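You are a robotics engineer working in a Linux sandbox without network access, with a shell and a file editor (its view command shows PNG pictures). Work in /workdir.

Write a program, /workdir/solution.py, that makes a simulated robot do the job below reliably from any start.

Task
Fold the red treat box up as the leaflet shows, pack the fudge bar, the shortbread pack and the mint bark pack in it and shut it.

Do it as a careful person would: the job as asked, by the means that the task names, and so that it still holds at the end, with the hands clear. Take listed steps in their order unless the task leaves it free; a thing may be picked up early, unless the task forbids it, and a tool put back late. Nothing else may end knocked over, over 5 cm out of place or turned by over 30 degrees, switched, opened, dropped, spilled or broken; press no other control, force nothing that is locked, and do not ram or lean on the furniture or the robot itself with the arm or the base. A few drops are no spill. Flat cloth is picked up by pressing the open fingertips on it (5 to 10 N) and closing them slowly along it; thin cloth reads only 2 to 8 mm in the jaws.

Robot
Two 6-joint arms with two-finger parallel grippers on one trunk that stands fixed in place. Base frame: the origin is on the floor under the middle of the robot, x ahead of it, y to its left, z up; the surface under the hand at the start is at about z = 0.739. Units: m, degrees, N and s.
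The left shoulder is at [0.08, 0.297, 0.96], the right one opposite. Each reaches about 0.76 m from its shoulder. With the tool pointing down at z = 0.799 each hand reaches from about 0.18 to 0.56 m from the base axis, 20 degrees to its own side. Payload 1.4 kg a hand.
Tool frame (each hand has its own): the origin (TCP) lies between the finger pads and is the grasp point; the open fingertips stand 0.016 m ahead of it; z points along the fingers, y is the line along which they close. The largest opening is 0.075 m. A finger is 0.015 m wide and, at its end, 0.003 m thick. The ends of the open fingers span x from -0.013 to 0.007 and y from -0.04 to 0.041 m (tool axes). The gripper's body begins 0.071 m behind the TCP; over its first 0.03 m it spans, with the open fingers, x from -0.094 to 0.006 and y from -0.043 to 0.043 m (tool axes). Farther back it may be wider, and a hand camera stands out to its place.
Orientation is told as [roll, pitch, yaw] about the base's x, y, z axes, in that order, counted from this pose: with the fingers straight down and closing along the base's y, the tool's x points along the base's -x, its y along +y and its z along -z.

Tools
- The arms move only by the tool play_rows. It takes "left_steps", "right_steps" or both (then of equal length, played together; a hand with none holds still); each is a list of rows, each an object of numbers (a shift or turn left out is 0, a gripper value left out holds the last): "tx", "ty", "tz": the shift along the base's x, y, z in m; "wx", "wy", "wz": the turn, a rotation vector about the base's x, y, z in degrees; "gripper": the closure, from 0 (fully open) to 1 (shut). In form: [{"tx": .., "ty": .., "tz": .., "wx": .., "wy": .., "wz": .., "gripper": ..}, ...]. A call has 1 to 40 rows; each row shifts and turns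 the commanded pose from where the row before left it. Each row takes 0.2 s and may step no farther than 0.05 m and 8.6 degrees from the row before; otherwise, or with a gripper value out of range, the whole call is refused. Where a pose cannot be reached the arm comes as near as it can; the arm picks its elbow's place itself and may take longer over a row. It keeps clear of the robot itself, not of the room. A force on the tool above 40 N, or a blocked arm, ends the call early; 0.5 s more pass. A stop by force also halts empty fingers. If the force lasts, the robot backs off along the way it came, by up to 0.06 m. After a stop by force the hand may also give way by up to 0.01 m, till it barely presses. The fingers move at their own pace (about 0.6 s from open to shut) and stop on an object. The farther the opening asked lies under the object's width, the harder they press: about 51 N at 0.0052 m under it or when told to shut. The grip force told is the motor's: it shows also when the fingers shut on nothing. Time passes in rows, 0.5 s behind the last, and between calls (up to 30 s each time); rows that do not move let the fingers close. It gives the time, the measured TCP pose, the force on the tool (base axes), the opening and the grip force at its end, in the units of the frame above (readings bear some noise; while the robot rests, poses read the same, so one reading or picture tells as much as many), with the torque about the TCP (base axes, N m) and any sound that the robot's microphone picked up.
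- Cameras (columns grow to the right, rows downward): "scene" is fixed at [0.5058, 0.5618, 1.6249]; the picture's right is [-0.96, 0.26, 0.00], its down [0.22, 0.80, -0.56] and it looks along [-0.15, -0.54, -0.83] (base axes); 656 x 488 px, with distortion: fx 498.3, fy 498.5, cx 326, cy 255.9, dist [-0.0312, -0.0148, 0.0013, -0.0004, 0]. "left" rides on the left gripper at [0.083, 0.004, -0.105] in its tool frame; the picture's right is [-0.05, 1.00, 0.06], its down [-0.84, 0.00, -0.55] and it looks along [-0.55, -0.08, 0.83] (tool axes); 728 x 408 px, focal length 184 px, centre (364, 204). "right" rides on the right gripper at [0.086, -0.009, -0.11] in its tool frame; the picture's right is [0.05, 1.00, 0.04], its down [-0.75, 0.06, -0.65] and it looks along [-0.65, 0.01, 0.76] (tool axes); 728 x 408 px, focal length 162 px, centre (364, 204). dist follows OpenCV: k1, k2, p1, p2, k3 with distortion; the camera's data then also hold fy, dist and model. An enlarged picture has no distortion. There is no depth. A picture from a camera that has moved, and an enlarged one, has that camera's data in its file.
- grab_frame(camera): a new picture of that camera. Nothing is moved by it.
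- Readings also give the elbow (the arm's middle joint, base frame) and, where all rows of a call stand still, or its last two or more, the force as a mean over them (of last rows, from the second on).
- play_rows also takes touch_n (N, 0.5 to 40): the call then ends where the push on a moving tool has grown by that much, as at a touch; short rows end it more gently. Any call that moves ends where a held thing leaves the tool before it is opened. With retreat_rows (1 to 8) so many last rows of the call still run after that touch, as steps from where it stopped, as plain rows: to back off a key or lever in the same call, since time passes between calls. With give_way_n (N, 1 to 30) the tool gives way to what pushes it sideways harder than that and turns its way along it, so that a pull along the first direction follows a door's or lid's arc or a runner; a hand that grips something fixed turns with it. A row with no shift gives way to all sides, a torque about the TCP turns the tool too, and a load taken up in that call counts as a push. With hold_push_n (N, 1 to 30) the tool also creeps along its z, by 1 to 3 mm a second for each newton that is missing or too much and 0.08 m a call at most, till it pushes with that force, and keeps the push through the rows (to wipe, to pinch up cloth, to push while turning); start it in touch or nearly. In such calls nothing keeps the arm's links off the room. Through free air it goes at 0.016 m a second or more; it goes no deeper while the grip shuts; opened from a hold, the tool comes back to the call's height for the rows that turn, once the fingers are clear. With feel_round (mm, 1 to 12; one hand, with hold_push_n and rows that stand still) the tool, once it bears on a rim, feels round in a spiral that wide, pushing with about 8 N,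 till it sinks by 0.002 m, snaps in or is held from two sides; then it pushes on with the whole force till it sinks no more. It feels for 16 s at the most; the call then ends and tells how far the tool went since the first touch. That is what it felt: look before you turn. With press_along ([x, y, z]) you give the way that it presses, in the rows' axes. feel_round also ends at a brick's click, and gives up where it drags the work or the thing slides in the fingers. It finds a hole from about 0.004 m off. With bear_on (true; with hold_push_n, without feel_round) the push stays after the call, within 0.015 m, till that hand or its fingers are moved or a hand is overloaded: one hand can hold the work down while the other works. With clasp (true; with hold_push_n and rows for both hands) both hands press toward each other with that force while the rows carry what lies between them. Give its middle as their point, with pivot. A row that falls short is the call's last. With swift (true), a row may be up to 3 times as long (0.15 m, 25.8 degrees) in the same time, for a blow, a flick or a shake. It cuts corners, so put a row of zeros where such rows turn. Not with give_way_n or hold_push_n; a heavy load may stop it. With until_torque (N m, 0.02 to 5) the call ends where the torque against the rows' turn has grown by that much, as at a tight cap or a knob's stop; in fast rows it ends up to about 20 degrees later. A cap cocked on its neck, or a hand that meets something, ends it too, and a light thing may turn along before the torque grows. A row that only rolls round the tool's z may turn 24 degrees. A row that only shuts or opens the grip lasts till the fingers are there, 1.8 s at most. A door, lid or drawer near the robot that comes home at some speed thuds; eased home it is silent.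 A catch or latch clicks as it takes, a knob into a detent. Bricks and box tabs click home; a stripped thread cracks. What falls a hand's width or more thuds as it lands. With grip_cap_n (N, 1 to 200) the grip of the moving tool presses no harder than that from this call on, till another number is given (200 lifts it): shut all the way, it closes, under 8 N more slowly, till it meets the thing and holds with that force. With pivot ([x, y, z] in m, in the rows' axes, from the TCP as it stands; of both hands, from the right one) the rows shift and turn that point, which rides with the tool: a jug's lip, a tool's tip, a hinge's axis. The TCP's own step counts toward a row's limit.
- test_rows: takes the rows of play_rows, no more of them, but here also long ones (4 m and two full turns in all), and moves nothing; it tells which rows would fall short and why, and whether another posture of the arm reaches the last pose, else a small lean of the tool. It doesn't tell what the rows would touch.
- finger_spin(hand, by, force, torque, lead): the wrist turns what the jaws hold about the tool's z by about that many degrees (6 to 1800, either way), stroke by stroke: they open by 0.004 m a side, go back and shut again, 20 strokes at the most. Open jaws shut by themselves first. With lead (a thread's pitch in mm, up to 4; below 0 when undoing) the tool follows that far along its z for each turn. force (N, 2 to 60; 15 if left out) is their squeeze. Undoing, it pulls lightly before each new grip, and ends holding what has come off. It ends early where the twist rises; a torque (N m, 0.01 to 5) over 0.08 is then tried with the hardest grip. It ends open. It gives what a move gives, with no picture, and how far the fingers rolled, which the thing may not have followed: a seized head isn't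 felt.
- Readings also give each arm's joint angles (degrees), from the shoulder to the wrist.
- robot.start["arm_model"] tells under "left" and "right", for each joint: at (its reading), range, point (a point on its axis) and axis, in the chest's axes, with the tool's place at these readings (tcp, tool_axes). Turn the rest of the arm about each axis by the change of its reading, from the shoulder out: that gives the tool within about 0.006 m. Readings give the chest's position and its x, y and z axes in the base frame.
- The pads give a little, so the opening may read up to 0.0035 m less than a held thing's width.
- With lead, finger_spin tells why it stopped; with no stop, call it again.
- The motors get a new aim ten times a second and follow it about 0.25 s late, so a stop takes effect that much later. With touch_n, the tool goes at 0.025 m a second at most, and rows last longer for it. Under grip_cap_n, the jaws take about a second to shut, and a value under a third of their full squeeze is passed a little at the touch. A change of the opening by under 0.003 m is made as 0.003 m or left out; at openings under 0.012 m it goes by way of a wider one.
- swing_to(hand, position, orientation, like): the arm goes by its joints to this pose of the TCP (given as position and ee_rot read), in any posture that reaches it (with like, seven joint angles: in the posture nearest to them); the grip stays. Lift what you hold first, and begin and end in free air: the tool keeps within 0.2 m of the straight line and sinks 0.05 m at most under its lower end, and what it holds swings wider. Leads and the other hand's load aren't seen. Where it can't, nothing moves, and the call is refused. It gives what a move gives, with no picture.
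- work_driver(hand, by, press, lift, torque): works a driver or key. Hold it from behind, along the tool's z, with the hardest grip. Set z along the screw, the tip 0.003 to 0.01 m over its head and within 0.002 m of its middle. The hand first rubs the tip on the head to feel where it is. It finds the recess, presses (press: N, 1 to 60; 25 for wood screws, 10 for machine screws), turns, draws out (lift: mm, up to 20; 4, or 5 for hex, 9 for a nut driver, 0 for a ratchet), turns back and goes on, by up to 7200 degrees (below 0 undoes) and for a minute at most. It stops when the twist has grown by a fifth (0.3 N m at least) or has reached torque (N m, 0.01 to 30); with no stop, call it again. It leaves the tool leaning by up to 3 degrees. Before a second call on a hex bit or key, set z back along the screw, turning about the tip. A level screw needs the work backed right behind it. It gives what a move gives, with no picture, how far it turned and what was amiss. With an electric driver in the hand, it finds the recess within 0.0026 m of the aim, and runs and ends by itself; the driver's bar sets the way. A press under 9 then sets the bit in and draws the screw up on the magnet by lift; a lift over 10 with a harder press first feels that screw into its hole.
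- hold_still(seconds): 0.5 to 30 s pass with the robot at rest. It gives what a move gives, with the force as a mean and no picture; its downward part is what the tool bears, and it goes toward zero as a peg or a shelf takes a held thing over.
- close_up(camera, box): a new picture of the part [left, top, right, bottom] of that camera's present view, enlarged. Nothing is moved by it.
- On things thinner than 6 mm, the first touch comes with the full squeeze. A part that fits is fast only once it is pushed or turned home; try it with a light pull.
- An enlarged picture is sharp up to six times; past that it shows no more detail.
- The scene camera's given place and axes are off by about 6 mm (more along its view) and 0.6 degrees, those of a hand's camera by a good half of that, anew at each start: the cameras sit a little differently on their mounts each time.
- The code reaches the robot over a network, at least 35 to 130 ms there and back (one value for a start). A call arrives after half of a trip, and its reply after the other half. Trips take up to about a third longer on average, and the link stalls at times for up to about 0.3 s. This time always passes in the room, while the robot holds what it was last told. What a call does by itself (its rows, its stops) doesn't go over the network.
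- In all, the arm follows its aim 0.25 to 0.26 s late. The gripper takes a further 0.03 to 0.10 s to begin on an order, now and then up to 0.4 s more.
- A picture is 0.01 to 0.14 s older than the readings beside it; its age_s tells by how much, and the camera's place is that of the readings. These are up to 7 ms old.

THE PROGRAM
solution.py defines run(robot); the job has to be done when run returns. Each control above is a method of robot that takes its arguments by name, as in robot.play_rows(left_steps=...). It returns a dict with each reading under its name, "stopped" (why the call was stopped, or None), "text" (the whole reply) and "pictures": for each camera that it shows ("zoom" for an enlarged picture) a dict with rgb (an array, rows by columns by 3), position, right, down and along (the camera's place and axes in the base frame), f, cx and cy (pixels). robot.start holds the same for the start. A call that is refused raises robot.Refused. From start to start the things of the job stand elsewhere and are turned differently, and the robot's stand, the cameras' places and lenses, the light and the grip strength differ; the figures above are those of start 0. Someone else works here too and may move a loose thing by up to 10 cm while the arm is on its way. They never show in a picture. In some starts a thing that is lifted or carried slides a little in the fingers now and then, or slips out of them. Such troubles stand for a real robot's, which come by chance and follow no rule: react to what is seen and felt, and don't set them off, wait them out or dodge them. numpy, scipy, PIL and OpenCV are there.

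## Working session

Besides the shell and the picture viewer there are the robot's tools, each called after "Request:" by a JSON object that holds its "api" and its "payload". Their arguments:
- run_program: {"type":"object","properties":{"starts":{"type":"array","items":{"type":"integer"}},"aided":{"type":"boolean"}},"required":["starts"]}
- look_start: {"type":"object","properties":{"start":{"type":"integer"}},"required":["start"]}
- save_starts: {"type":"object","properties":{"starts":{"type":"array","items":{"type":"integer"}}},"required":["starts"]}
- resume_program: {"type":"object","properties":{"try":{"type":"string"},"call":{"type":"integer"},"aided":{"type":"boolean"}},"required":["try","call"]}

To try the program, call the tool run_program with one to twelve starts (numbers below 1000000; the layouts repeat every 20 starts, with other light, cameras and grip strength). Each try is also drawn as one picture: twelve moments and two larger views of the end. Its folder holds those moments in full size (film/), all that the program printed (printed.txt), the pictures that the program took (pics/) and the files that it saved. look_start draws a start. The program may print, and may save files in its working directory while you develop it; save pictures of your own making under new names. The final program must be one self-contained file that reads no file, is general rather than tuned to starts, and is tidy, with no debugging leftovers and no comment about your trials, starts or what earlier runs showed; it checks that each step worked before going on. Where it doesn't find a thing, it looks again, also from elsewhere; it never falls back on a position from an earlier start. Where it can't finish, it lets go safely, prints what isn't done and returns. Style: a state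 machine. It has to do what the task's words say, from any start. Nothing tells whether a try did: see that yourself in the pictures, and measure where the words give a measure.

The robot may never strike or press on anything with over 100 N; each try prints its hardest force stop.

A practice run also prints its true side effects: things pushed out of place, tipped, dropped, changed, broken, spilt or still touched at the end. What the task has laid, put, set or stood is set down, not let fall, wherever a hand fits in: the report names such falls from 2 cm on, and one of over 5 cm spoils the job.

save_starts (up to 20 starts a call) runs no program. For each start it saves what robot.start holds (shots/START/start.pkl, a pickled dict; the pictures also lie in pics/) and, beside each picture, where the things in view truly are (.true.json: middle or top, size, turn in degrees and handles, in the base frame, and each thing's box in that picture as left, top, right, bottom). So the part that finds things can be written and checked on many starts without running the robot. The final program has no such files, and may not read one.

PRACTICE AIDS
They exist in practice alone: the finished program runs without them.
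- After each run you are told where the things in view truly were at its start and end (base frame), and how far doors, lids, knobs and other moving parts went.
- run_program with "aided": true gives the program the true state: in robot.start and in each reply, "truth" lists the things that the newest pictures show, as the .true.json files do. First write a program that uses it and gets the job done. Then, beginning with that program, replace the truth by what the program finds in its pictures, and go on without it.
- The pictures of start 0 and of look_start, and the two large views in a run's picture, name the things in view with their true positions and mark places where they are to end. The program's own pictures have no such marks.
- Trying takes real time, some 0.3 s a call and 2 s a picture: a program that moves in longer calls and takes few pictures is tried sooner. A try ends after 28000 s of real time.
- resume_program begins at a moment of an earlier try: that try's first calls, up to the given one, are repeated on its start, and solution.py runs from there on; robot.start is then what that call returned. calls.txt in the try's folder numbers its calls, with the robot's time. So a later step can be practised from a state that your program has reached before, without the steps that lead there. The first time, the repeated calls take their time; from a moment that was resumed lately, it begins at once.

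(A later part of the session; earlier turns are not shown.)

```bash
cd /workdir && cat src/f_eye.py src/g_room.py
```

```text
# Turns steps at quarter pixels into the blurred slopes that a camera shows at half pixels.
EDGE_BLUR = np.exp(-(np.arange(-3.875, 4, 0.25)[:, None] - np.arange(-4, 4.1, 0.5)) ** 2 / 1.28) / 4


def body_spheres(arm, q, opening):
    """Spheres that cover all that a camera can see of an arm."""
    centres, radii = (part[:len(HAND_SPHERES)] for part in arm_spheres(arm, q, opening))
    ends = limb_ends(arm.chain, q)
    limbs = np.concatenate([np.linspace(*ends[n], count) for n, count in enumerate(LIMB_BEADS)])
    true_from_read = arm.wrist_pose(q) @ inverse(arm.chain.forward(q))
    return np.r_[centres, apply(true_from_read, limbs)], np.r_[radii, np.repeat(LIMBS[:, 7] * MM, LIMB_BEADS)]


def blocked(origin, rays, centres, radii):
    """Which of the unit rays meet one of the spheres; spheres round the origin do not count."""
    ways = (centres - origin).astype(np.float32)
    grazing = (ways * ways).sum(axis=1) - radii ** 2
    apart = grazing > 0.04 ** 2
    return (rays.astype(np.float32) @ ways[apart].T > np.sqrt(grazing[apart]).astype(np.float32)).any(axis=-1)


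def behind_trunk(origin, rays):
    """Which of the rays meet the plate that the arms stand on."""
    hidden = False
    for height in PLATE_HEIGHTS:
        reach = (height - origin[..., 2]) / np.minimum(rays[..., 2], -1e-6)
        x, y = origin[..., 0] + reach * rays[..., 0], origin[..., 1] + reach * rays[..., 1]
        hidden |= (reach > 0) & (x < TRUNK_FRONT + 0.018) & (np.abs(y) < 0.43)
    return hidden


def plane_grid(middle, cells, cell):
    steps = np.arange(-cells, cells + 1) * cell
    return middle + np.stack(np.broadcast_arrays(steps[None], steps[:, None], 0), axis=-1)


def tint(colours, grey):
    """How far colours differ from a grey in hue and saturation, and the logarithm of their brightness against it."""
    logs = np.log(colours / grey.astype(np.float32) + 0.08)
    return np.hypot(logs[..., 0] - logs[..., 1], logs[..., 2] - logs[..., 1]), logs[..., 1]


def commonest(colours):
    colour = np.median(colours, axis=0) + 1
    for share in (70, 50):
        off, bright = tint(colours, colour)
        distance = off + 0.2 * np.abs(bright)
        colour = colours[distance <= np.percentile(distance, share)].mean(axis=0) + 1e-3
    return colour


class Sight(View):
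    """A picture made ready for measuring: where the robot is in it, and how much of each pixel is red card."""
    COARSE = 4

    def __init__(self, camera, picture, tracker):
        super().__init__(picture)
        self.camera = camera
        self.pose = tracker.camera_pose(self)
        nudges = np.eye(len(tracker.x[tracker.PART[camera]])) * 1e-4
        self.response = np.array([gap(self.pose, tracker.camera_pose(self, nudge)) for nudge in nudges]).T * 1e4
        columns, rows = ((np.arange(n // self.COARSE) + 0.5) * self.COARSE - 0.5 for n in self.size)
        rays = self.rays(np.stack(np.meshgrid(columns, rows), axis=-1))
        self.free = 1 - behind_trunk(self.pose[:3, 3], rays).astype(np.float32)
        for hand, arm in tracker.arms.items():
            centres, radii = body_spheres(arm, arm.loaded(), arm.opening)
            self.free[blocked(self.pose[:3, 3], rays, centres, radii + (0.005 if hand == camera else 0.008))] = 0
        self.adapted = False
        self.learn_colours(np.array([200.0, 85.0, 75.0]), np.array([85.0, 78.0, 75.0]))

    def learn_colours(self, card, table):
        self.card, self.table = card, table
        shares = self.rgb[..., :2].astype(np.float32) @ np.linalg.inv([card[:2], table[:2]]).astype(np.float32)
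        self.cover = np.clip(shares[..., 0] / np.maximum(shares.sum(axis=-1), 0.08), 0, 1)

    def shows(self, pixels):
        return self.inside(pixels) & (sample(self.free, (pixels + 0.5) / self.COARSE - 0.5) > 0.99)

    def evidence(self, pixels):
        """From -1 for no card to 1 for card; 0 where the picture does not tell."""
        return np.clip(sample(self.cover, pixels) * 4 - 2, -1, 1) * self.shows(pixels)

    def adapt(self, frames):
        """Takes the colours of card and table from where they are expected."""
        points = plane_grid(apply(frames[0], [0, 0.07, 0]), 24, 0.015).reshape(-1, 3)
        pixels = self.project(points)
        red = cast(frames, self.pose[:3, 3], points - self.pose[:3, 3]) > 0
        colours, evidence = sample(self.rgb, pixels).astype(float), self.evidence(pixels)
        lit = self.shows(pixels) & (colours[:, 0] > 40)
        card, table = colours[lit & red & (evidence > -1)], colours[lit & ~red & (evidence == -1)]
        if min(len(card), len(table)) > 30:
            self.learn_colours(np.median(card, axis=0), commonest(table))
            self.adapted = True


class Fit(NamedTuple):
    """share: how many of the expected edge points were found where the fitted box has them."""
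    share: float
    x: np.ndarray
    cov: np.ndarray
    expected: np.ndarray
    found: np.ndarray

    def shows(self, crease):
        n = CREASES.index(crease)
        found = self.found[RIM_MOVED_BY[self.expected, n]]
        return found.sum() > max(6, 0.55 * len(found)) and np.diag(self.cov)[Tracker.ANGLES][n] < math.radians(2.5) ** 2


class Tracker:
    """An iterated Kalman filter that fits the box, and the errors of arms and cameras, to edges in pictures."""
    PART = {'left': slice(0, 30), 'right': slice(30, 60), 'scene': slice(60, 66)}
    PLACE, ANGLES = slice(66, 70), slice(70, 84)
    FLEETING = np.r_[24:30, 54:60]
    SEARCHES = None, (0.13, range(-12, 13, 3)), (0.6, range(-90, 90, 4)), (0.6, range(90, 270, 4))

    def __init__(self, arms, height):
        self.arms = arms
        self.x = np.r_[Arm.ERROR_MEAN, Arm.ERROR_MEAN, np.zeros(6), 0.4, 0, height, 0, np.zeros(14)]
        spread = np.r_[Arm.ERROR_SPREAD, Arm.ERROR_SPREAD, [0.008] * 3, [0.009] * 3, [0.01] * 18]
        self.cov = np.diag(spread ** 2)
        self.firm = {}
        for hand, arm in arms.items():
            arm.errors = self.x[self.PART[hand]]

    @property
    def box(self):
        return pose(spin(2, self.x[69]), self.x[66:69])

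    @box.setter
    def box(self, T):
        self.x[[66, 67, 69]] = T[0, 3], T[1, 3], math.atan2(T[1, 0], T[0, 0])

    @property
    def angles(self):
        return dict(zip(CREASES, np.degrees(self.x[self.ANGLES]).tolist()))

    def expect(self, angles):
        self.x[self.ANGLES] = np.radians(list({**self.angles, **angles}.values()))

    def frames(self):
        return panel_frames(self.box, self.angles)

    def camera_pose(self, sight, change=0.0):
        errors = self.x[self.PART[sight.camera]] + change
        if sight.camera in self.arms:
            return self.arms[sight.camera].camera_pose(errors)
        return pose(rotvec_matrix(errors[3:]) @ sight.told[:3, :3], sight.told[:3, 3] + errors[:3])

    def tip_jacobian(self, hand, q):
        """How the fingertips' place against the box depends on the state, for a stack of joint angles."""
        arm = self.arms[hand]
        jacobian = np.zeros((len(q), 3, len(self.x)))
        jacobian[..., 66:69] = -np.eye(3)
        for n, nudge in enumerate(np.eye(30)[:24] * 1e-4, self.PART[hand].start):
            jacobian[..., n] = (arm.wrist_pose(q, arm.errors + nudge) - arm.wrist_pose(q))[:, :3, 3] * 1e4
        return jacobian

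    def tip_spread(self, hand, q):
        jacobian = self.tip_jacobian(hand, q)
        return ((jacobian @ self.cov) * jacobian).sum(axis=(1, 2))

    def touch(self, hand):
        """Learns from fingertips that are pressed on the card: they are at the height that they were sent to."""
        arm = self.arms[hand]
        row, miss = self.tip_jacobian(hand, arm.q[None])[0, 2], arm.miss()[2] + MM
        if abs(miss) < 0.008:
            gain = self.cov @ row / (row @ self.cov @ row + (1.3 * MM) ** 2)
            self.x -= gain * miss
            self.cov = self.cov - np.outer(gain, row @ self.cov)

    def locate(self, sights, reach, turns, cell=0.005):
        """Slides and turns the box's silhouette over the table, and puts the box where it fits best."""
        cells, more = 70, int(reach / cell)
        middle, frames = apply(self.box, [0, 0.075, 0]), self.frames()
        scores = np.zeros((len(turns), 2 * more + 1, 2 * more + 1), np.float32)
        for sight in sights:
            origin = sight.pose[:3, 3]
            shape = cast(frames, origin, plane_grid(middle, cells, cell) - origin)
            shape -= cv2.GaussianBlur(shape, (0, 0), 4)
            evidence = sight.evidence(sight.project(plane_grid(middle, cells + more, cell)))
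            for score, angle in zip(scores, turns):
                turned = cv2.warpAffine(shape, cv2.getRotationMatrix2D((cells, cells), -angle, 1), shape.shape)
                score += cv2.matchTemplate(evidence, turned, cv2.TM_CCORR)
        n, row, column = np.unravel_index(scores.argmax(), scores.shape)
        shift = np.array([column - more, row - more, 0]) * cell
        self.box = pose(None, shift) @ about(middle, UP, turns[n]) @ self.box

    def scan(self, sights, ranges):
        """Tries some creases at all angles in their ranges, and keeps those that best explain the pictures."""
        step = (2.0, 5.0, 12.0)[len(ranges) - 1]
        trials = np.array(list(itertools.product(*(np.arange(low, high + 1, step) for low, high in ranges.values()))))
        frames = [panel_frames(self.box, {**self.angles, **dict(zip(ranges, trial))}) for trial in trials]
        swept = np.concatenate([rim_points(f)[moved_by(ranges)] for f in frames])
        scores = -240 * (((trials - [self.angles[name] for name in ranges]) / np.ptp(trials, axis=0)) ** 2).sum(axis=1)
        for sight in sights:
            pixels = sight.project(swept)
            seen = sight.inside(pixels)
            area = np.zeros(sight.cover.shape, np.uint8)
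            if seen.sum() > 20:
                cv2.fillConvexPoly(area, cv2.convexHull(pixels[seen].astype(np.int32)), 1)
                pixels = np.argwhere(cv2.dilate(area, np.ones((7, 7))))[:, ::-1]
                stride = len(pixels) // 9000 + 1
                rays, evidence = sight.rays(pixels[::stride]), sight.evidence(pixels[::stride])
                scores += [stride * cast(f, sight.pose[:3, 3], rays) @ evidence for f in frames]
        self.expect(dict(zip(ranges, trials[scores.argmax()])))

    def edges(self, sight, frames, chosen, narrowing):
        """How far across the expected edges the real ones lie: Jacobian, offsets, pixel size, search range."""
        origin, points = sight.pose[:3, 3], rim_points(frames)
        pixels = sight.project(points)
        across = np.cross(unit(points - origin), (frames[RIM_PANEL, :3, :3] @ RIM_TANGENT[..., None])[..., 0])
        chosen = np.flatnonzero(chosen & sight.shows(pixels) & sight.inside(pixels, 6) & (np.linalg.norm(across, axis=1) > 0.25))
        points, pixels, across = points[chosen], pixels[chosen], unit(across[chosen])
        way = sight.project(points + across * MM) - pixels
        size = MM / np.linalg.norm(way, axis=1)
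        rays = (points - origin)[:, None] + (across * size[:, None])[:, None] * np.arange(-4, 4.1, 0.25)[:, None]
        slopes = np.diff(cast(frames, origin, rays), axis=1) @ EDGE_BLUR
        strong = (slopes[:, 4:-4] ** 2).sum(axis=1) > 0.1
        if not strong.any():
            return np.zeros((0, len(self.x) + 4))
        chosen, points, pixels, across, way, size, slopes = (a[strong] for a in (chosen, points, pixels, across, way, size, slopes))

        jacobian = np.zeros((len(points), len(self.x)))
        jacobian[:, self.PART[sight.camera]] = -np.c_[across, np.cross(points - origin, across)] @ sight.response
        jacobian[:, self.PLACE] = np.c_[across, np.cross(points - frames[0, :3, 3], across)[:, 2]]
        for n, (T, name) in enumerate(zip(frames[1:], CREASES)):
            hinge, axis = apply(T, np.r_[PANELS[name][1], 0] * MM), T[:3, :3] @ PANELS[name][2]
            jacobian[:, self.ANGLES.start + n] = RIM_MOVED_BY[chosen, n] * (np.cross(points - hinge, across) @ axis)

        spread = np.sqrt(((jacobian @ self.cov) * jacobian).sum(axis=1)) / size
        ranges = np.maximum(np.minimum(2.5 * spread, 36) * narrowing, 2.5)
        steps = np.arange(-int(2 * ranges.max()) - 8.5, int(2 * ranges.max()) + 9) / 2
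        lines = pixels[:, None] + unit(way)[:, None] * steps[:, None]
        real = np.diff(sample(sight.cover, lines), axis=1) * sight.shows(lines)[:, 1:]
        match = np.einsum('nsk,nk->ns', np.lib.stride_tricks.sliding_window_view(real, 17, axis=1), slopes)
        match /= (slopes ** 2).sum(axis=1, keepdims=True)
        offsets = (np.arange(match.shape[1]) - match.shape[1] // 2) / 2
        best = (np.minimum(match, 0.6 + 0.1 * match) - 0.5 * (offsets / ranges[:, None]) ** 2)[:, 1:-1].argmax(axis=1) + 1
        before, peak, after = (match[np.arange(len(best)), best + n] for n in (-1, 0, 1))
        offset = offsets[best] + np.clip((after - before) / np.maximum(4 * (2 * peak - before - after), 1e-6), -0.7, 0.7)
        return np.c_[jacobian, np.where(peak > 0.3, offset, np.nan) * size, size, ranges * size, chosen]

    def refine(self, sights, leave_out=(), rounds=6):
        """Returns the new covariance, and for all expected edge points their index and whether they were found."""
        chosen = ~moved_by(leave_out)
        prior, known = self.x.copy(), np.linalg.inv(self.cov)
        for n in range(rounds):
            frames = self.frames()
            rows = np.concatenate([self.edges(sight, frames, chosen, 0.55 ** n) for sight in sights])
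            found = np.isfinite(rows[:, -4])
            jacobian, (offset, size, ranges, _) = rows[found, :-4], rows[found, -4:].T
            noise = np.hypot(0.22 * ranges, 0.3 * MM)
            step, miss = np.zeros(len(self.x)), 0.3 * offset
            for _ in range(5):
                weighted = jacobian.T / (4 * (noise ** 2 + miss ** 2) * (1 + (miss / noise / 3) ** 2))
                normal = known + weighted @ jacobian
                step = np.linalg.solve(normal, weighted @ offset + known @ (prior - self.x))
                miss = offset - jacobian @ step
            self.x += step
            for sight in sights:
                sight.pose = self.camera_pose(sight)
        found[found] = np.abs(miss) < size + 0.7 * MM
        self.miss = miss / size  # DEV
        return np.linalg.inv(normal), rows[:, -1].astype(int), found

    def renew(self, places, spread):
        self.cov[places, :] = self.cov[:, places] = 0
        self.cov[places, places] = np.square(spread)

    def fit(self, sights, doubts, search, drift):
        """Fits the box from where it is expected, or from where a coarse search puts it."""
        for sight in sights:
            sight.pose = self.camera_pose(sight)
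        if search:
            self.locate(sights, *search)
        for sight in sights:
            sight.adapt(self.frames())
        doubted = [name for ranges in doubts for name in ranges]
        bent = [abs(angle) > 1.5 or name in doubted for name, angle in self.angles.items()]
        self.x[self.ANGLES] *= bent
        self.expect(self.firm)
        spreads = np.select([[name in self.firm for name in CREASES], bent], [1, 4], 0.05)
        self.renew(self.FLEETING, np.tile(Arm.ERROR_SPREAD[24:], 2))
        self.cov[[66, 67, 69], [66, 67, 69]] += np.square([drift, drift, 4 * drift])
        self.renew(np.r_[self.ANGLES], np.radians(spreads))
        if doubts:
            self.refine(sights, doubted, 4)
            for ranges in doubts:
                self.scan(sights, ranges)
        cov, expected, found = self.refine(sights)
        return Fit(found.sum() / (len(found) + 10), self.x.copy(), cov, expected, found)

    def observe(self, sights, doubts=(), lost=False, drift=0.005):
        """Takes over the best fit, if the pictures bear it out. doubts: ranges of creases that have changed."""
        x, cov, fits = self.x.copy(), self.cov, []
        for search in self.SEARCHES[2 * lost:]:
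            self.x[:], self.cov = x, cov.copy()
            fits.append(self.fit(sights, doubts, search, 0.005 if search else drift))
            if fits[-1].share > 0.82 and not lost:
                break
        best = max(fits, key=lambda fit: fit.share)
        self.fits = fits  # DEV
        self.x[:], self.cov = (best.x, best.cov) if best.share > 0.6 else (x, cov)
        for sight in sights:
            sight.pose = self.camera_pose(sight)
        self.rest = self.x[self.FLEETING].copy()  # DEV
        self.x[self.FLEETING] = 0
        return best if best.share > 0.6 else None


PACK_HUES = {'mint bark pack': (135, 50), 'shortbread pack': (50, 19), 'fudge bar': (4, 26)}


class Room:
    """The table's outline and the height of what stands on it, on a grid in the base frame."""
    CELL = 0.01
    CORNER = np.array([-0.1, -1.0])
    SHAPE = 115, 210, 42

    def __init__(self, level, heights, edges=(), bare=False):
        self.level, self.heights, self.edges, self.bare = level, heights, np.reshape(edges, (-1, 3)), bare
        solid = np.arange(self.SHAPE[2]) * self.CELL < np.broadcast_to(heights, self.SHAPE[:2])[..., None]
        solid[-1, :, 0] = True
        self.distance = (ndimage.distance_transform_edt(~solid).astype(np.float32) - 0.5) * self.CELL

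    def clearance(self, spheres):
        centres, radii = spheres
        cells = (centres - np.r_[self.CORNER, self.level]).reshape(-1, 3).T / self.CELL
        distance = ndimage.map_coordinates(self.distance, cells, order=1, mode='nearest')
        return (distance.reshape(centres.shape[:-1]) - radii).min(axis=-1)

    def without(self, pack):
        """The room less what a pack and its shadow were taken for."""
        near = block_clearance(self.cells(pack[2, 3])[..., None, :], 0, [Block(pack, PACK_HALF)]) < 0.04
        return Room(self.level, self.heights * ~near, self.edges, self.bare) if np.any(self.heights * near) else self

    def inset(self, points):
        """How far points lie within the table's edges."""
        return (self.edges[:, 2] - points[..., :2] @ self.edges[:, :2].T).min(axis=-1, initial=1.0)

    @classmethod
    def cells(cls, level):
        flat = np.moveaxis(np.indices(cls.SHAPE[:2]), 0, -1) * cls.CELL + cls.CORNER
        return np.dstack([flat, np.full(cls.SHAPE[:2], level)])


def best_run(values):
    """Start and end of the stretch with the greatest sum."""
    sums = np.r_[0, np.cumsum(values)]
    end = (sums - np.minimum.accumulate(sums)).argmax()
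    return sums[:end + 1].argmin(), end


def table_edges(evidence):
    """The near, right and left edge of the rectangle that holds most of what looks like the table."""
    best, edges = -np.inf, None
    deep, wide = np.arange(-30, 130) * Room.CELL, np.arange(-130, 130) * Room.CELL
    for angle in range(-45, 46):
        ahead, left = np.array([cos(angle), sin(angle)]), np.array([-sin(angle), cos(angle)])
        cells = (deep[:, None, None] * ahead + wide[:, None] * left - Room.CORNER) / Room.CELL
        turned = sample(np.pad(evidence, 1, constant_values=-0.1), cells[..., ::-1] + 1)
        first, last = 105, 155
        for _ in range(3):
            near, far = best_run(turned[:, first:last].sum(axis=1))
            first, last = best_run(turned[near:far].sum(axis=0))
        score = turned[near:far, first:last].sum() + np.maximum(turned[far:, first:last], 0).sum()
        if score > best:
            best, edges = score, [(*-ahead, -deep[near]), (*-left, -wide[first]), (*left, wide[last - 1])]
    return np.array(edges)


def leaflet_slope(feet, places, blank):
    """A cap on heights: the one wide thing is the leaflet, which leans back from the side that faces the blank."""
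    labels, _ = ndimage.label(feet)
    caps = np.ones(feet.shape)
    for label in np.flatnonzero(np.bincount(labels.ravel())[1:] > 400) + 1:
        wide = (labels == label) & (np.linalg.norm(places - blank, axis=-1) < 0.6)
        if wide.any():
            depths = places[wide] @ np.array([(cos(angle), sin(angle)) for angle in range(-70, 71, 2)]).T
            depths -= depths.min(axis=0)
            caps[wide] = 0.02 + 1.7 * depths[:, (depths < 0.025).sum(axis=0).argmax()]
    return caps


def map_room(sights, scene):
    """What never looks like the table from any side stands on it, and reaches up till the table shows behind it."""
    level = scene.box[2, 3] - HALF_CARD * MM
    ground = Room.cells(level)
    origin = ground.mean(axis=(0, 1)) + 20 * UP
    ours = cast(panel_frames(scene.box, scene.angles), origin, ground - origin) > 0
    ours |= scene.pack_clearance((ground[..., None, :], 0)) < 0.012
    ours = ndimage.binary_dilation(ours, iterations=2)
    voxels = ground[:, :, None] + np.arange(0, 0.27, 0.02)[:, None] * UP
    shown, plain = np.zeros((2,) + voxels.shape[:3], np.float32)
    for sight in sights:
        off, bright = tint(cv2.GaussianBlur(sight.rgb.astype(np.float32), (0, 0), 1), sight.table)
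        like_table = ((off < 0.13 - 0.1 * np.clip(bright, -1, 0)) & (bright < 0.5)).astype(np.float32)
        pixels = sight.project(voxels)
        steep = unit(sight.pose[:3, 3] - voxels)[..., 2] > 0.4
        shown += sight.shows(pixels) & steep
        plain += sight.shows(pixels) & steep & (sample(cv2.medianBlur(like_table, 5), pixels) > 0.9)
    evidence = np.where(ours | (shown[..., 0] == 0), -0.01, 2 * plain[..., 0] / np.maximum(shown[..., 0], 1) - 1.1)
    evidence[(ground[..., 0] < 0.14) & (np.abs(ground[..., 1]) < 0.5)] = -0.05
    edges = table_edges(evidence.astype(np.float32))
    inset = edges[:, 2] - ground[..., :2] @ edges[:, :2].T
    solid = plain <= 0.2 * shown
    feet = ndimage.binary_opening(solid[..., 0] & (shown[..., 0] > 0) & ~ours & (inset.min(axis=-1) > 0.02), np.ones((3, 3)))
    heights = feet * (np.cumprod(solid, axis=-1).sum(axis=-1) + 1) * 0.02
    heights = np.minimum(heights, leaflet_slope(feet, ground[..., :2], scene.box[:2, 3]))
    heights[(inset[..., 0] > 0) & (inset.min(axis=-1) < -0.03)] = 0.05
    map_room.debug = evidence, feet  # DEV
    return Room(level, heights, edges, (ours | ~solid[..., 0]) & (inset.min(axis=-1) > 0))


def pack_templates(cell):
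    """For each turn of a pack: how its wrapper's colour and its label's brightness are laid out."""
    turns, templates = np.arange(0, 180, 5), []
    grid = plane_grid(np.zeros(3), int(0.076 / cell), cell) / MM
    for angle in turns:
        along, aside = np.moveaxis(np.abs(grid @ turn(UP, angle)), -1, 0)[:2]
        label, core, top, near, far = (np.clip((np.minimum(a - along, b - aside)) * MM / cell + 0.5, 0, 1)
                                       for a, b in ((33, 11), (37, 13), (50, 20), (54, 24), (66, 36)))
        label, rim, round_about = (area / area.sum() for area in (label, top - core, far - near))
        templates.append(np.dstack([rim - 0.6 * label - 0.4 * round_about, 0.5 * (label - round_about)]).astype(np.float32))
    return turns, templates


def find_pack(name, sights, middle, reach, cell=0.003):
    """The pose of a pack that stands on a level near the middle, and how well it matches (up to about 1)."""
    turns, templates = pack_templates(cell)
    cells, border = int(reach / cell), len(templates[0]) // 2
    grid = plane_grid(middle + 2 * PACK_HALF * UP, cells + border, cell)
    features, weights = np.zeros(grid.shape[:2] + (2,)), np.full(grid.shape[:2], 0.01)
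    for sight in sights:
        pixels, way = sight.project(grid), sight.pose[:3, 3] - grid
        detail = np.minimum(sight.focal[0] * MM * way[..., 2] / (way * way).sum(axis=-1), 0.7)
        weight = sight.shows(pixels) * (detail * unit(way)[..., 2]) ** 2
        colours = sample(sight.rgb, pixels) / sight.table.astype(np.float32) + np.float32(0.04)
        hue, saturation, _ = cv2.split(cv2.cvtColor(colours, cv2.COLOR_RGB2HSV))
        off = np.abs((hue - PACK_HUES[name][0] + 180) % 360 - 180) / PACK_HUES[name][1]
        wrapper = np.clip(4 - 3.2 * off, 0, 1) * np.clip(saturation / 0.3 - 0.4, 0, 1)
        features += weight[..., None] * np.dstack([wrapper, np.log(np.clip(colours.min(axis=-1), 0.7, 2.0))])
        weights += weight
    features = (features / weights[..., None]).astype(np.float32)
    colour, label = (np.array([cv2.matchTemplate(features[..., n], template[..., n], cv2.TM_CCORR) for template in templates])
                     for n in (0, 1))
    scores = colour + np.minimum(label, colour)
    n, row, column = np.unravel_index(scores.argmax(), scores.shape)
    before, peak, after = scores[[n - 1, n, (n + 1) % len(turns)], row, column]
    angle = turns[n] + 2.5 * (after - before) / max(2 * peak - before - after, 1e-6)
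    return pose(turn(UP, angle), grid[row + border, column + border] - PACK_HALF * UP), float(peak)
```

```bash
cd /workdir && cat src/h_bench.py src/j_job.py
```

```text
def polar(arm, radius, azimuth, height):
    """Points round an arm's shoulder axis; the azimuth grows toward the arm's own side."""
    angle = np.radians(azimuth) * arm.chain.side
    x, y = arm.chain.root[0] + radius * np.cos(angle), arm.chain.root[1] + radius * np.sin(angle)
    return np.stack(np.broadcast_arrays(x, y, height), axis=-1)


class Bench:
    """The robot at its table: what is known of the things, and the moves and looks that all steps share."""

    def __init__(self, robot):
        self.robot = robot
        self.rig = Rig(robot)
        self.arms = self.rig.arms
        self.planner = Planner(self.arms)
        self.tracker = Tracker(self.arms, 0.74)
        self.overview = View(robot.start['pictures']['scene'])
        self.room = Room(self.level, 0.17)
        self.packs = {}
        self.parked = set()
        self.carried = {}

    @property
    def level(self):
        return self.tracker.box[2, 3] - HALF_CARD * MM

    @property
    def scene(self):
        return Scene(self.tracker.box, self.tracker.angles, self.packs, self.room)

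    def shoot(self, camera, points=None):
        """A new picture; of the scene camera, an enlarged one of the given points."""
        if camera in self.arms:
            reply = self.robot.grab_frame(camera=camera)
        else:
            low, high = np.zeros(2), self.overview.size
            if points is not None:
                pixels = self.overview.project(points)
                half = min((np.ptp(pixels, axis=0) / high).max() / 2 + 0.04, 0.5) * high
                middle = np.clip((pixels.min(axis=0) + pixels.max(axis=0)) / 2, half, high - half)
                low, high = middle - half, middle + half
            reply = self.robot.close_up(camera=camera, box=[round(float(edge)) for edge in (*low, *high)])
        return Sight(camera, reply['pictures'][camera if camera in self.arms else 'zoom'], self.tracker)

    def look(self, hands, doubts=(), whole=False, **options):
        """Fits the box to new pictures from the scene camera and from the given hands."""
        sights = [self.shoot('scene', None if whole else rim_points(self.tracker.frames()))]
        sights += [self.shoot(hand) for hand in hands]
        return self.tracker.observe(sights, doubts, **options), sights

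    def inspect(self, hand, doubts=()):
        """Looks at the box, from other places if need be, till its place and the first doubt are settled."""
        wanted = doubts[0] if doubts else ()
        for attempt in range(4):
            if attempt:
                rim = rim_points(self.tracker.frames())
                self.travel(hand, self.viewpoint(hand, np.r_[rim[::40], rim[moved_by(wanted)][::4]]))
            fit, _ = self.look([hand], doubts, whole=attempt > 1, lost=attempt > 2)
            if fit and all(fit.shows(crease) for crease in wanted):
                return
        raise Trouble('the box cannot be made out')

    def survey(self):
        """Finds the blank, the packs and what else is on the table, and gauges both arms on the blank."""
        sights = [Sight(camera, picture, self.tracker) for camera, picture in self.robot.start['pictures'].items()]
        known = self.tracker.observe(sights, lost=True)
        kept = sights if known else []
        hands = sorted(HANDS, key=lambda hand: -self.arms[hand].reading[1, 3] * self.arms[hand].chain.side)
        for azimuth, radius, roll in ((62, 0.32, -50), (25, 0.36, 40), (-8, 0.36, 70), (-20, 0.36, -60)):
            for hand in hands:
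                self.travel(hand, self.lookout(hand, azimuth, radius, roll), 0.0)
            fit, sights = self.look(HANDS, whole=True, lost=not known, drift=0.0005)
            if fit:
                known, kept = fit, kept + sights
        if not known:
            raise Trouble('the blank is nowhere to be seen')
        kept = [sight for sight in kept if sight.adapted]
        for name in PACK_HUES:
            self.note_pack(name, kept, apply(self.tracker.box, [0, 0.075, 0]), 0.66, 0.004)
        self.room = map_room(kept, self.scene)
        self.kept = kept  # DEV
        for hand in HANDS:
            self.park(OTHER[hand])
            for _ in range(6):
                self.travel(hand, self.viewpoint(hand, rim_points(self.tracker.frames())[::20], gauging=True))
                self.look([hand], drift=0.0005)

    def note_pack(self, name, sights, near, reach, cell=0.002):
        place, match = find_pack(name, sights, np.r_[near[:2], self.level], reach, cell)
        self.match = match  # DEV
        if match > 0.5:
            self.packs[name] = place
        return match > 0.5

    def spot_pack(self, name, hand, near, reach=0.14):
        """Looks for a pack near a place, from where the hand is."""
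        ground = plane_grid(np.r_[near[:2], self.level], 10, 0.018).reshape(-1, 3)
        sights = [self.shoot('scene', ground), self.shoot(hand)]
        for sight in sights:
            pixels = sight.project(ground)
            plain = sight.evidence(pixels) < -0.5
            if plain.sum() > 20:
                sight.table = commonest(sample(sight.rgb, pixels)[plain].astype(float))
        return self.note_pack(name, sights, near, reach)

    def seek_pack(self, name):
        """Looks for a pack all over the table."""
        self.packs.pop(name, None)
        for azimuth, roll in ((45, -40), (5, 40), (62, 30), (-20, -60)):
            for hand in HANDS:
                self.travel(hand, self.lookout(hand, azimuth, 0.35, roll))
            _, sights = self.look(HANDS, whole=True)
            if self.note_pack(name, sights, apply(self.tracker.box, [0, 0.075, 0]), 0.75, 0.004):
                self.room = self.room.without(self.packs[name])
                return
        raise Trouble(f'the {name} is nowhere to be seen')

    def viewpoint(self, hand, points, gauging=False):
        """Joint angles from which a hand's camera sees the points; for gauging, where the arm is least known."""
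        arm, random, count = self.arms[hand], self.planner.random, 5000
        places = polar(arm, *random.uniform([0.22, -85, self.level + 0.07], [0.58, 50, self.level + 0.22], (count, 3)).T)
        remote = KDTree(rim_points(self.tracker.frames())[:, :2]).query(places[:, :2])[0]
        tips = pose(random.choice(ANY_WAY, count), places)[remote < places[:, 2] - self.level]
        q, room = arm.joints_for(tips)
        q, cameras = q[room > 0.12], tips[room > 0.12] @ pose(None, [0, 0, -TIP]) @ arm.mount
        x, y, z = np.moveaxis(apply(inverse(cameras), points), -1, 0)
        ways = points - cameras[:, None, :3, 3]
        seen = (np.abs(x) < 1.6 * z) & (y > -z) & (y < 0.3 * z) & ~behind_trunk(cameras[:, None, :3, 3], ways)
        worth = (seen * np.minimum(0.25 / np.linalg.norm(ways, axis=-1), 1) ** (1 if gauging else 2)).mean(axis=1)
        q = q[np.argsort(-worth)[:len(q) // 3 if gauging else 60]]
        q = q[self.planner.clearances(self.scene, hand, q, arm.jaws).min(axis=-1) > 0.03]
        if not len(q):
            raise Trouble(f'the {hand} hand has nowhere to look from')
        return q[self.tracker.tip_spread(hand, q).argmax() if gauging else random.integers(min(len(q), 10))]

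    def lookout(self, hand, azimuth, radius=0.32, roll=0):
        """Joint angles that hold a hand above all that stands on the table."""
        arm = self.arms[hand]
        attitude = turn(UP, azimuth * arm.chain.side) @ turn([0, 1, 0], -15) @ turn(UP, roll * arm.chain.side) @ TOOL_DOWN
        q = arm.joints_for(pose(attitude, polar(arm, radius, azimuth, self.level + 0.28)))[0]
        return np.clip(q, arm.chain.low + 0.06, arm.chain.high - 0.06)

    def travel(self, hand, q, opening=None):
        opening = self.arms[hand].jaws if opening is None else opening
        self.parked.discard(hand)
        self.rig.swing(hand, self.planner.route(self.scene, hand, q, opening), opening)

    def park(self, hand):
        """Takes a hand up and aside, to where it hides least of the box from the scene camera."""
        if hand not in self.parked:
            arm, origin = self.arms[hand], self.overview.pose[:3, 3]
            rays = unit(rim_points(self.tracker.frames())[::8] - origin)
            places = np.array([self.lookout(hand, azimuth, radius) for azimuth in (48, 32, 64, 80) for radius in (0.3, 0.22)])
            hidden = [blocked(origin, rays, *body_spheres(arm, q, arm.jaws)).sum() // 5 for q in places]
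            tight = np.maximum(0.04 - self.planner.clearances(self.scene, hand, places, arm.jaws).min(axis=-1), 0)
            self.travel(hand, places[np.argmin(hidden + tight / MM)])
            self.parked.add(hand)

    def reach(self, part):
        stop = part.role.keys[0].stop(self.tracker.box, part.attitude)
        q, room = self.arms[part.hand].joints_for(stop.pose)
        if room < 0:
            raise Trouble(f'the {part.hand} hand cannot reach its place')
        self.travel(part.hand, q, stop.opening)

    def approach(self, part):
        """Takes a hand to its first key, and makes sure from there that the box still lies as planned."""
        self.reach(part)
        before = self.tracker.box
        fit, _ = self.look([part.hand])
        if not fit:
            self.inspect(part.hand)
        moved = gap(before, self.tracker.box)
        if np.linalg.norm(moved[:3]) + 0.2 * abs(moved[5]) > 0.02:
            raise Trouble('the box has been moved')
        if not fit:
            self.reach(part)

    def do(self, part, *keys, settle=0, **options):
        self.rig.move({part.hand: [key.stop(self.tracker.box, part.attitude) for key in keys]}, **options)
        self.rig.settle(part.hand, tries=settle)

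    def do_together(self, *pairs, **options):
        self.rig.move({part.hand: [key.stop(self.tracker.box, part.attitude)] for part, key in pairs}, **options)

    def let_go(self, hand):
        """Ends a hand's push, opens its jaws and draws it back along its fingers."""
        arm = self.arms[hand]
        T, opening = arm.tip_pose(arm.aim), min(max(arm.opening + 0.008, 0.03), FULL_OPENING)
        with suppress(Trouble):
            self.rig.move({hand: [Stop(T, arm.jaws), Stop(T, opening)]}, grip_cap_n=200)
        with suppress(Trouble):
            self.rig.move({hand: [Stop(T @ pose(None, [0, 0, -0.06]), opening)]})

    def withdraw(self, hand):
        """Frees a hand from whatever it was at; a pack that it still holds goes back to where it lay."""
        arm, origin = self.arms[hand], self.carried.pop(hand, None)
        if origin is not None and arm.opening > 0.015:
            over = [pose(None, UP * (self.level + 0.1 - T[2, 3])) @ T for T in (arm.tip_pose(), origin)]
            with suppress(Trouble):
                self.rig.move({hand: [Stop(over[0], 0.0)]})
                self.travel(hand, arm.joints_for(over[1])[0], 0.0)
                self.rig.move({hand: [Stop(pose(None, UP * 0.004) @ origin, 0.0, speed=0.04)]})
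        if hand not in self.parked:
            self.let_go(hand)


def raised_sides(scene):
    return [name for name in ('side+', 'side-') if scene.angles[name] > 55]


def footprint(scene):
    """Points of the card that are low enough to meet a pack."""
    frames = panel_frames(scene.box, scene.angles)
    middles = [apply(T, np.r_[np.mean(panel[3], axis=0), 0] * MM) for T, panel in zip(frames, PANELS.values())]
    points = np.r_[rim_points(frames)[::3], middles]
    return points[points[:, 2] < scene.box[2, 3] + 0.03]


def pack_gap(places, tree):
    """How far a pack, or each of a stack of them, lies from the points in a tree."""
    return tree.query(apply(places, PACK_SPINE)[..., :2])[0].min(axis=-1) - PACK_HALF[1]


def rehearse(steps, scene):
    """How many of the steps can be done in a row, how well, and the points where card and hands come low."""
    count, merit, low = 0, 0.0, []
    with suppress(Trouble):
        for step in steps:
            for part in step.plan(scene):
                merit += part.merit
                low += [apply(key.stop(scene.box, part.attitude).pose, hand_spheres(key.opening * MM)[0]) for key in part.role.keys]
            count, scene = count + 1, scene.after(step.outcome)
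    low = np.reshape(low, (-1, 3))
    return count, merit, low[low[:, 2] < scene.box[2, 3] + 0.04]


def working_places(scene):
    """Places for the box between the two arms, the likeliest first, each with the ground that is swept to get there."""
    facing = 0 if abs(heading(scene.box)) < 90 else 180
    offsets = np.array(list(itertools.product(np.arange(-2, 5) * 0.013, np.arange(-7, 8) * 0.025, np.arange(-3, 4) * 6)))
    goals = pose(spin(2, np.radians(facing + offsets[:, 2])), offsets * [1, 1, 0] + [0.395, -0.035 * cos(facing), scene.box[2, 3]])
    pressed = np.array([(0, -100, 0), (0, 285, 0), (66, 0, 0), (-66, 0, 0)]) * MM
    overhangs = np.maximum(0.02 - scene.room.inset(apply(goals, pressed)), 0).max(axis=1)
    least = min(0.015, scene.room.clearance((footprint(scene), 0)) - 0.005)
    for goal in goals[np.argsort(np.linalg.norm(np.c_[offsets, overhangs] / [0.025, 0.06, 10, 0.015], axis=1))]:
        swept = np.concatenate([apply(blend(scene.box, goal, s) @ inverse(scene.box), footprint(scene)) for s in np.linspace(0, 1, 12)])
        if scene._replace(box=goal).supports([(40, 0, 0), (-40, 0, 0), (0, 110, 0)]) and scene.room.clearance((swept, 0)) > least:
            yield goal, swept


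def rearrangement(bench, steps):
    """Steps that take the box to where most of the given ones can be done, and packs out of their way."""
    scene, options = bench.scene._replace(packs={}), []
    others = working_places(scene) if raised_sides(scene) else ()
    for goal, swept in itertools.chain([(scene.box, footprint(scene))], others):
        drags = [] if goal is scene.box else [Drag(bench, goal)]
        dragged, effort, _ = rehearse(drags, scene)
        if dragged == len(drags):
            count, merit, low = rehearse(steps, scene._replace(box=goal))
            needed = np.r_[swept, low]
            asides = [SetAside(bench, name, needed) for name, T in bench.packs.items()
                      if pack_gap(T, KDTree(needed[:, :2])) < 0.015 and name not in bench.scene.packed()]
            options.append((count, merit + effort - 3 * len(drags) - 2 * len(asides), asides + drags))
            if sum(option[0] == len(steps) for option in options) >= 4 or sum(option[0] + 1 for option in options) > 300:
                break
    rearrangement.debug = [(o[0], round(o[1]), len(o[2])) for o in options]  # DEV
    return max(options, key=lambda option: option[:2])[2]


def leaflet(bench):
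    """The steps in the leaflet's order; of the two sides, the one that is easier to reach comes first."""
    signs = (('+', 1), ('-', -1))
    sides = [Fold(bench, 'fold a side wall up', 'side' + mark, (86.5 * sign, 0, 90 - 90 * sign), 49, (0, 28, -28, 55, -55), 94, 88, 35)
             for mark, sign in signs]
    sides.sort(key=lambda step: rehearse([step], bench.scene._replace(packs={}))[:2], reverse=True)
    return [*sides,
            *(Ear(bench, 'fold a front ear in', 'front ear' + mark) for mark, _ in signs),
            Fold(bench, 'ease the inner wall off the table', 'inner', (0, -144, -90), 50, (0, 20, -20), 90, 8, 26),
            Front(bench),
            *(Ear(bench, 'fold a back ear in', 'back ear' + mark) for mark, _ in signs),
            *(Fold(bench, 'fold a lid wing up', 'wing' + mark, (82.2 * sign, 240, 90 - 90 * sign), 40.6, (0, 22, -22), 100, 90)
              for mark, sign in signs),
            Fold(bench, 'fold the lid flap up', 'flap', (0, 313.8, 90), 40.2, (0, 22, -22), 58, 52),
            Lift(bench), Stand(bench), *(Pack(bench, name) for name in PACK_HUES), Shut(bench)]


class Job:
    """The state machine. Each state is a method that returns the next state, or None at the end."""

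    def __init__(self, robot):
        self.bench = Bench(robot)
        self.agenda = None
        self.parts = []
        self.placed = False

    def newly_movable(self):
        return raised_sides(self.bench.scene) and not self.placed

    def survey(self):
        self.bench.survey()
        self.agenda = leaflet(self.bench)
        return self.choose

    def choose(self):
        while self.agenda and self.agenda[0].done():
            self.agenda.pop(0)
            if self.newly_movable():
                return self.rearrange
        if not self.agenda or self.agenda[0].tried >= self.agenda[0].tries or self.agenda[0].troubles >= 8:
            return self.leave
        return self.plan

    def plan(self):
        step = self.agenda[0]
        step.prepare()
        try:
            self.parts = step.plan(self.bench.scene)
        except Trouble as trouble:
            if step.remedies >= 3:
                print(f'Cannot {step.title}: {trouble}.')
                return self.leave
            return self.rearrange
        awkward = sum(part.merit for part in self.parts) < -18
        return self.rearrange if awkward and (self.newly_movable() or not step.remedies) else self.act

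    def rearrange(self):
        step = self.agenda[0]
        step.remedies += 1
        self.placed = bool(raised_sides(self.bench.scene))
        self.agenda[:0] = step.remedy(self.agenda)
        return self.choose

    def act(self):
        for hand in HANDS:
            if [part.hand for part in self.parts] != [hand]:
                self.bench.park(hand)
        try:
            self.agenda[0].act(*self.parts)
        except Outdated:
            self.agenda[0].troubles += 1
            return self.choose
        return self.check

    def check(self):
        doubts = self.agenda[0].doubts()
        for helper in self.parts[1:]:
            self.bench.park(helper.hand)
        if doubts is not None:
            self.bench.inspect(self.parts[0].hand, doubts)
        return self.choose

    def recover(self):
        if self.agenda is None:
            return self.leave
        self.agenda[0].troubles += 1
        for part in self.parts:
            self.bench.withdraw(part.hand)
        return self.check if self.parts and self.agenda[0].troubles < 8 else self.choose

    def leave(self):
        for hand in HANDS:
            with suppress(Trouble):
                self.bench.withdraw(hand)
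                self.bench.park(hand)
        if self.agenda != []:
            print('Not done:', '; '.join(step.title for step in self.agenda) if self.agenda else 'the whole job')

    def run(self, state):
        while state:
            try:
                state = state()
            except (Trouble, self.bench.robot.Refused) as trouble:
                print(f'Setback: {trouble}.')
                state = None if state == self.leave else self.recover


def run(robot):
    job = Job(robot)
    job.run(job.survey)
```

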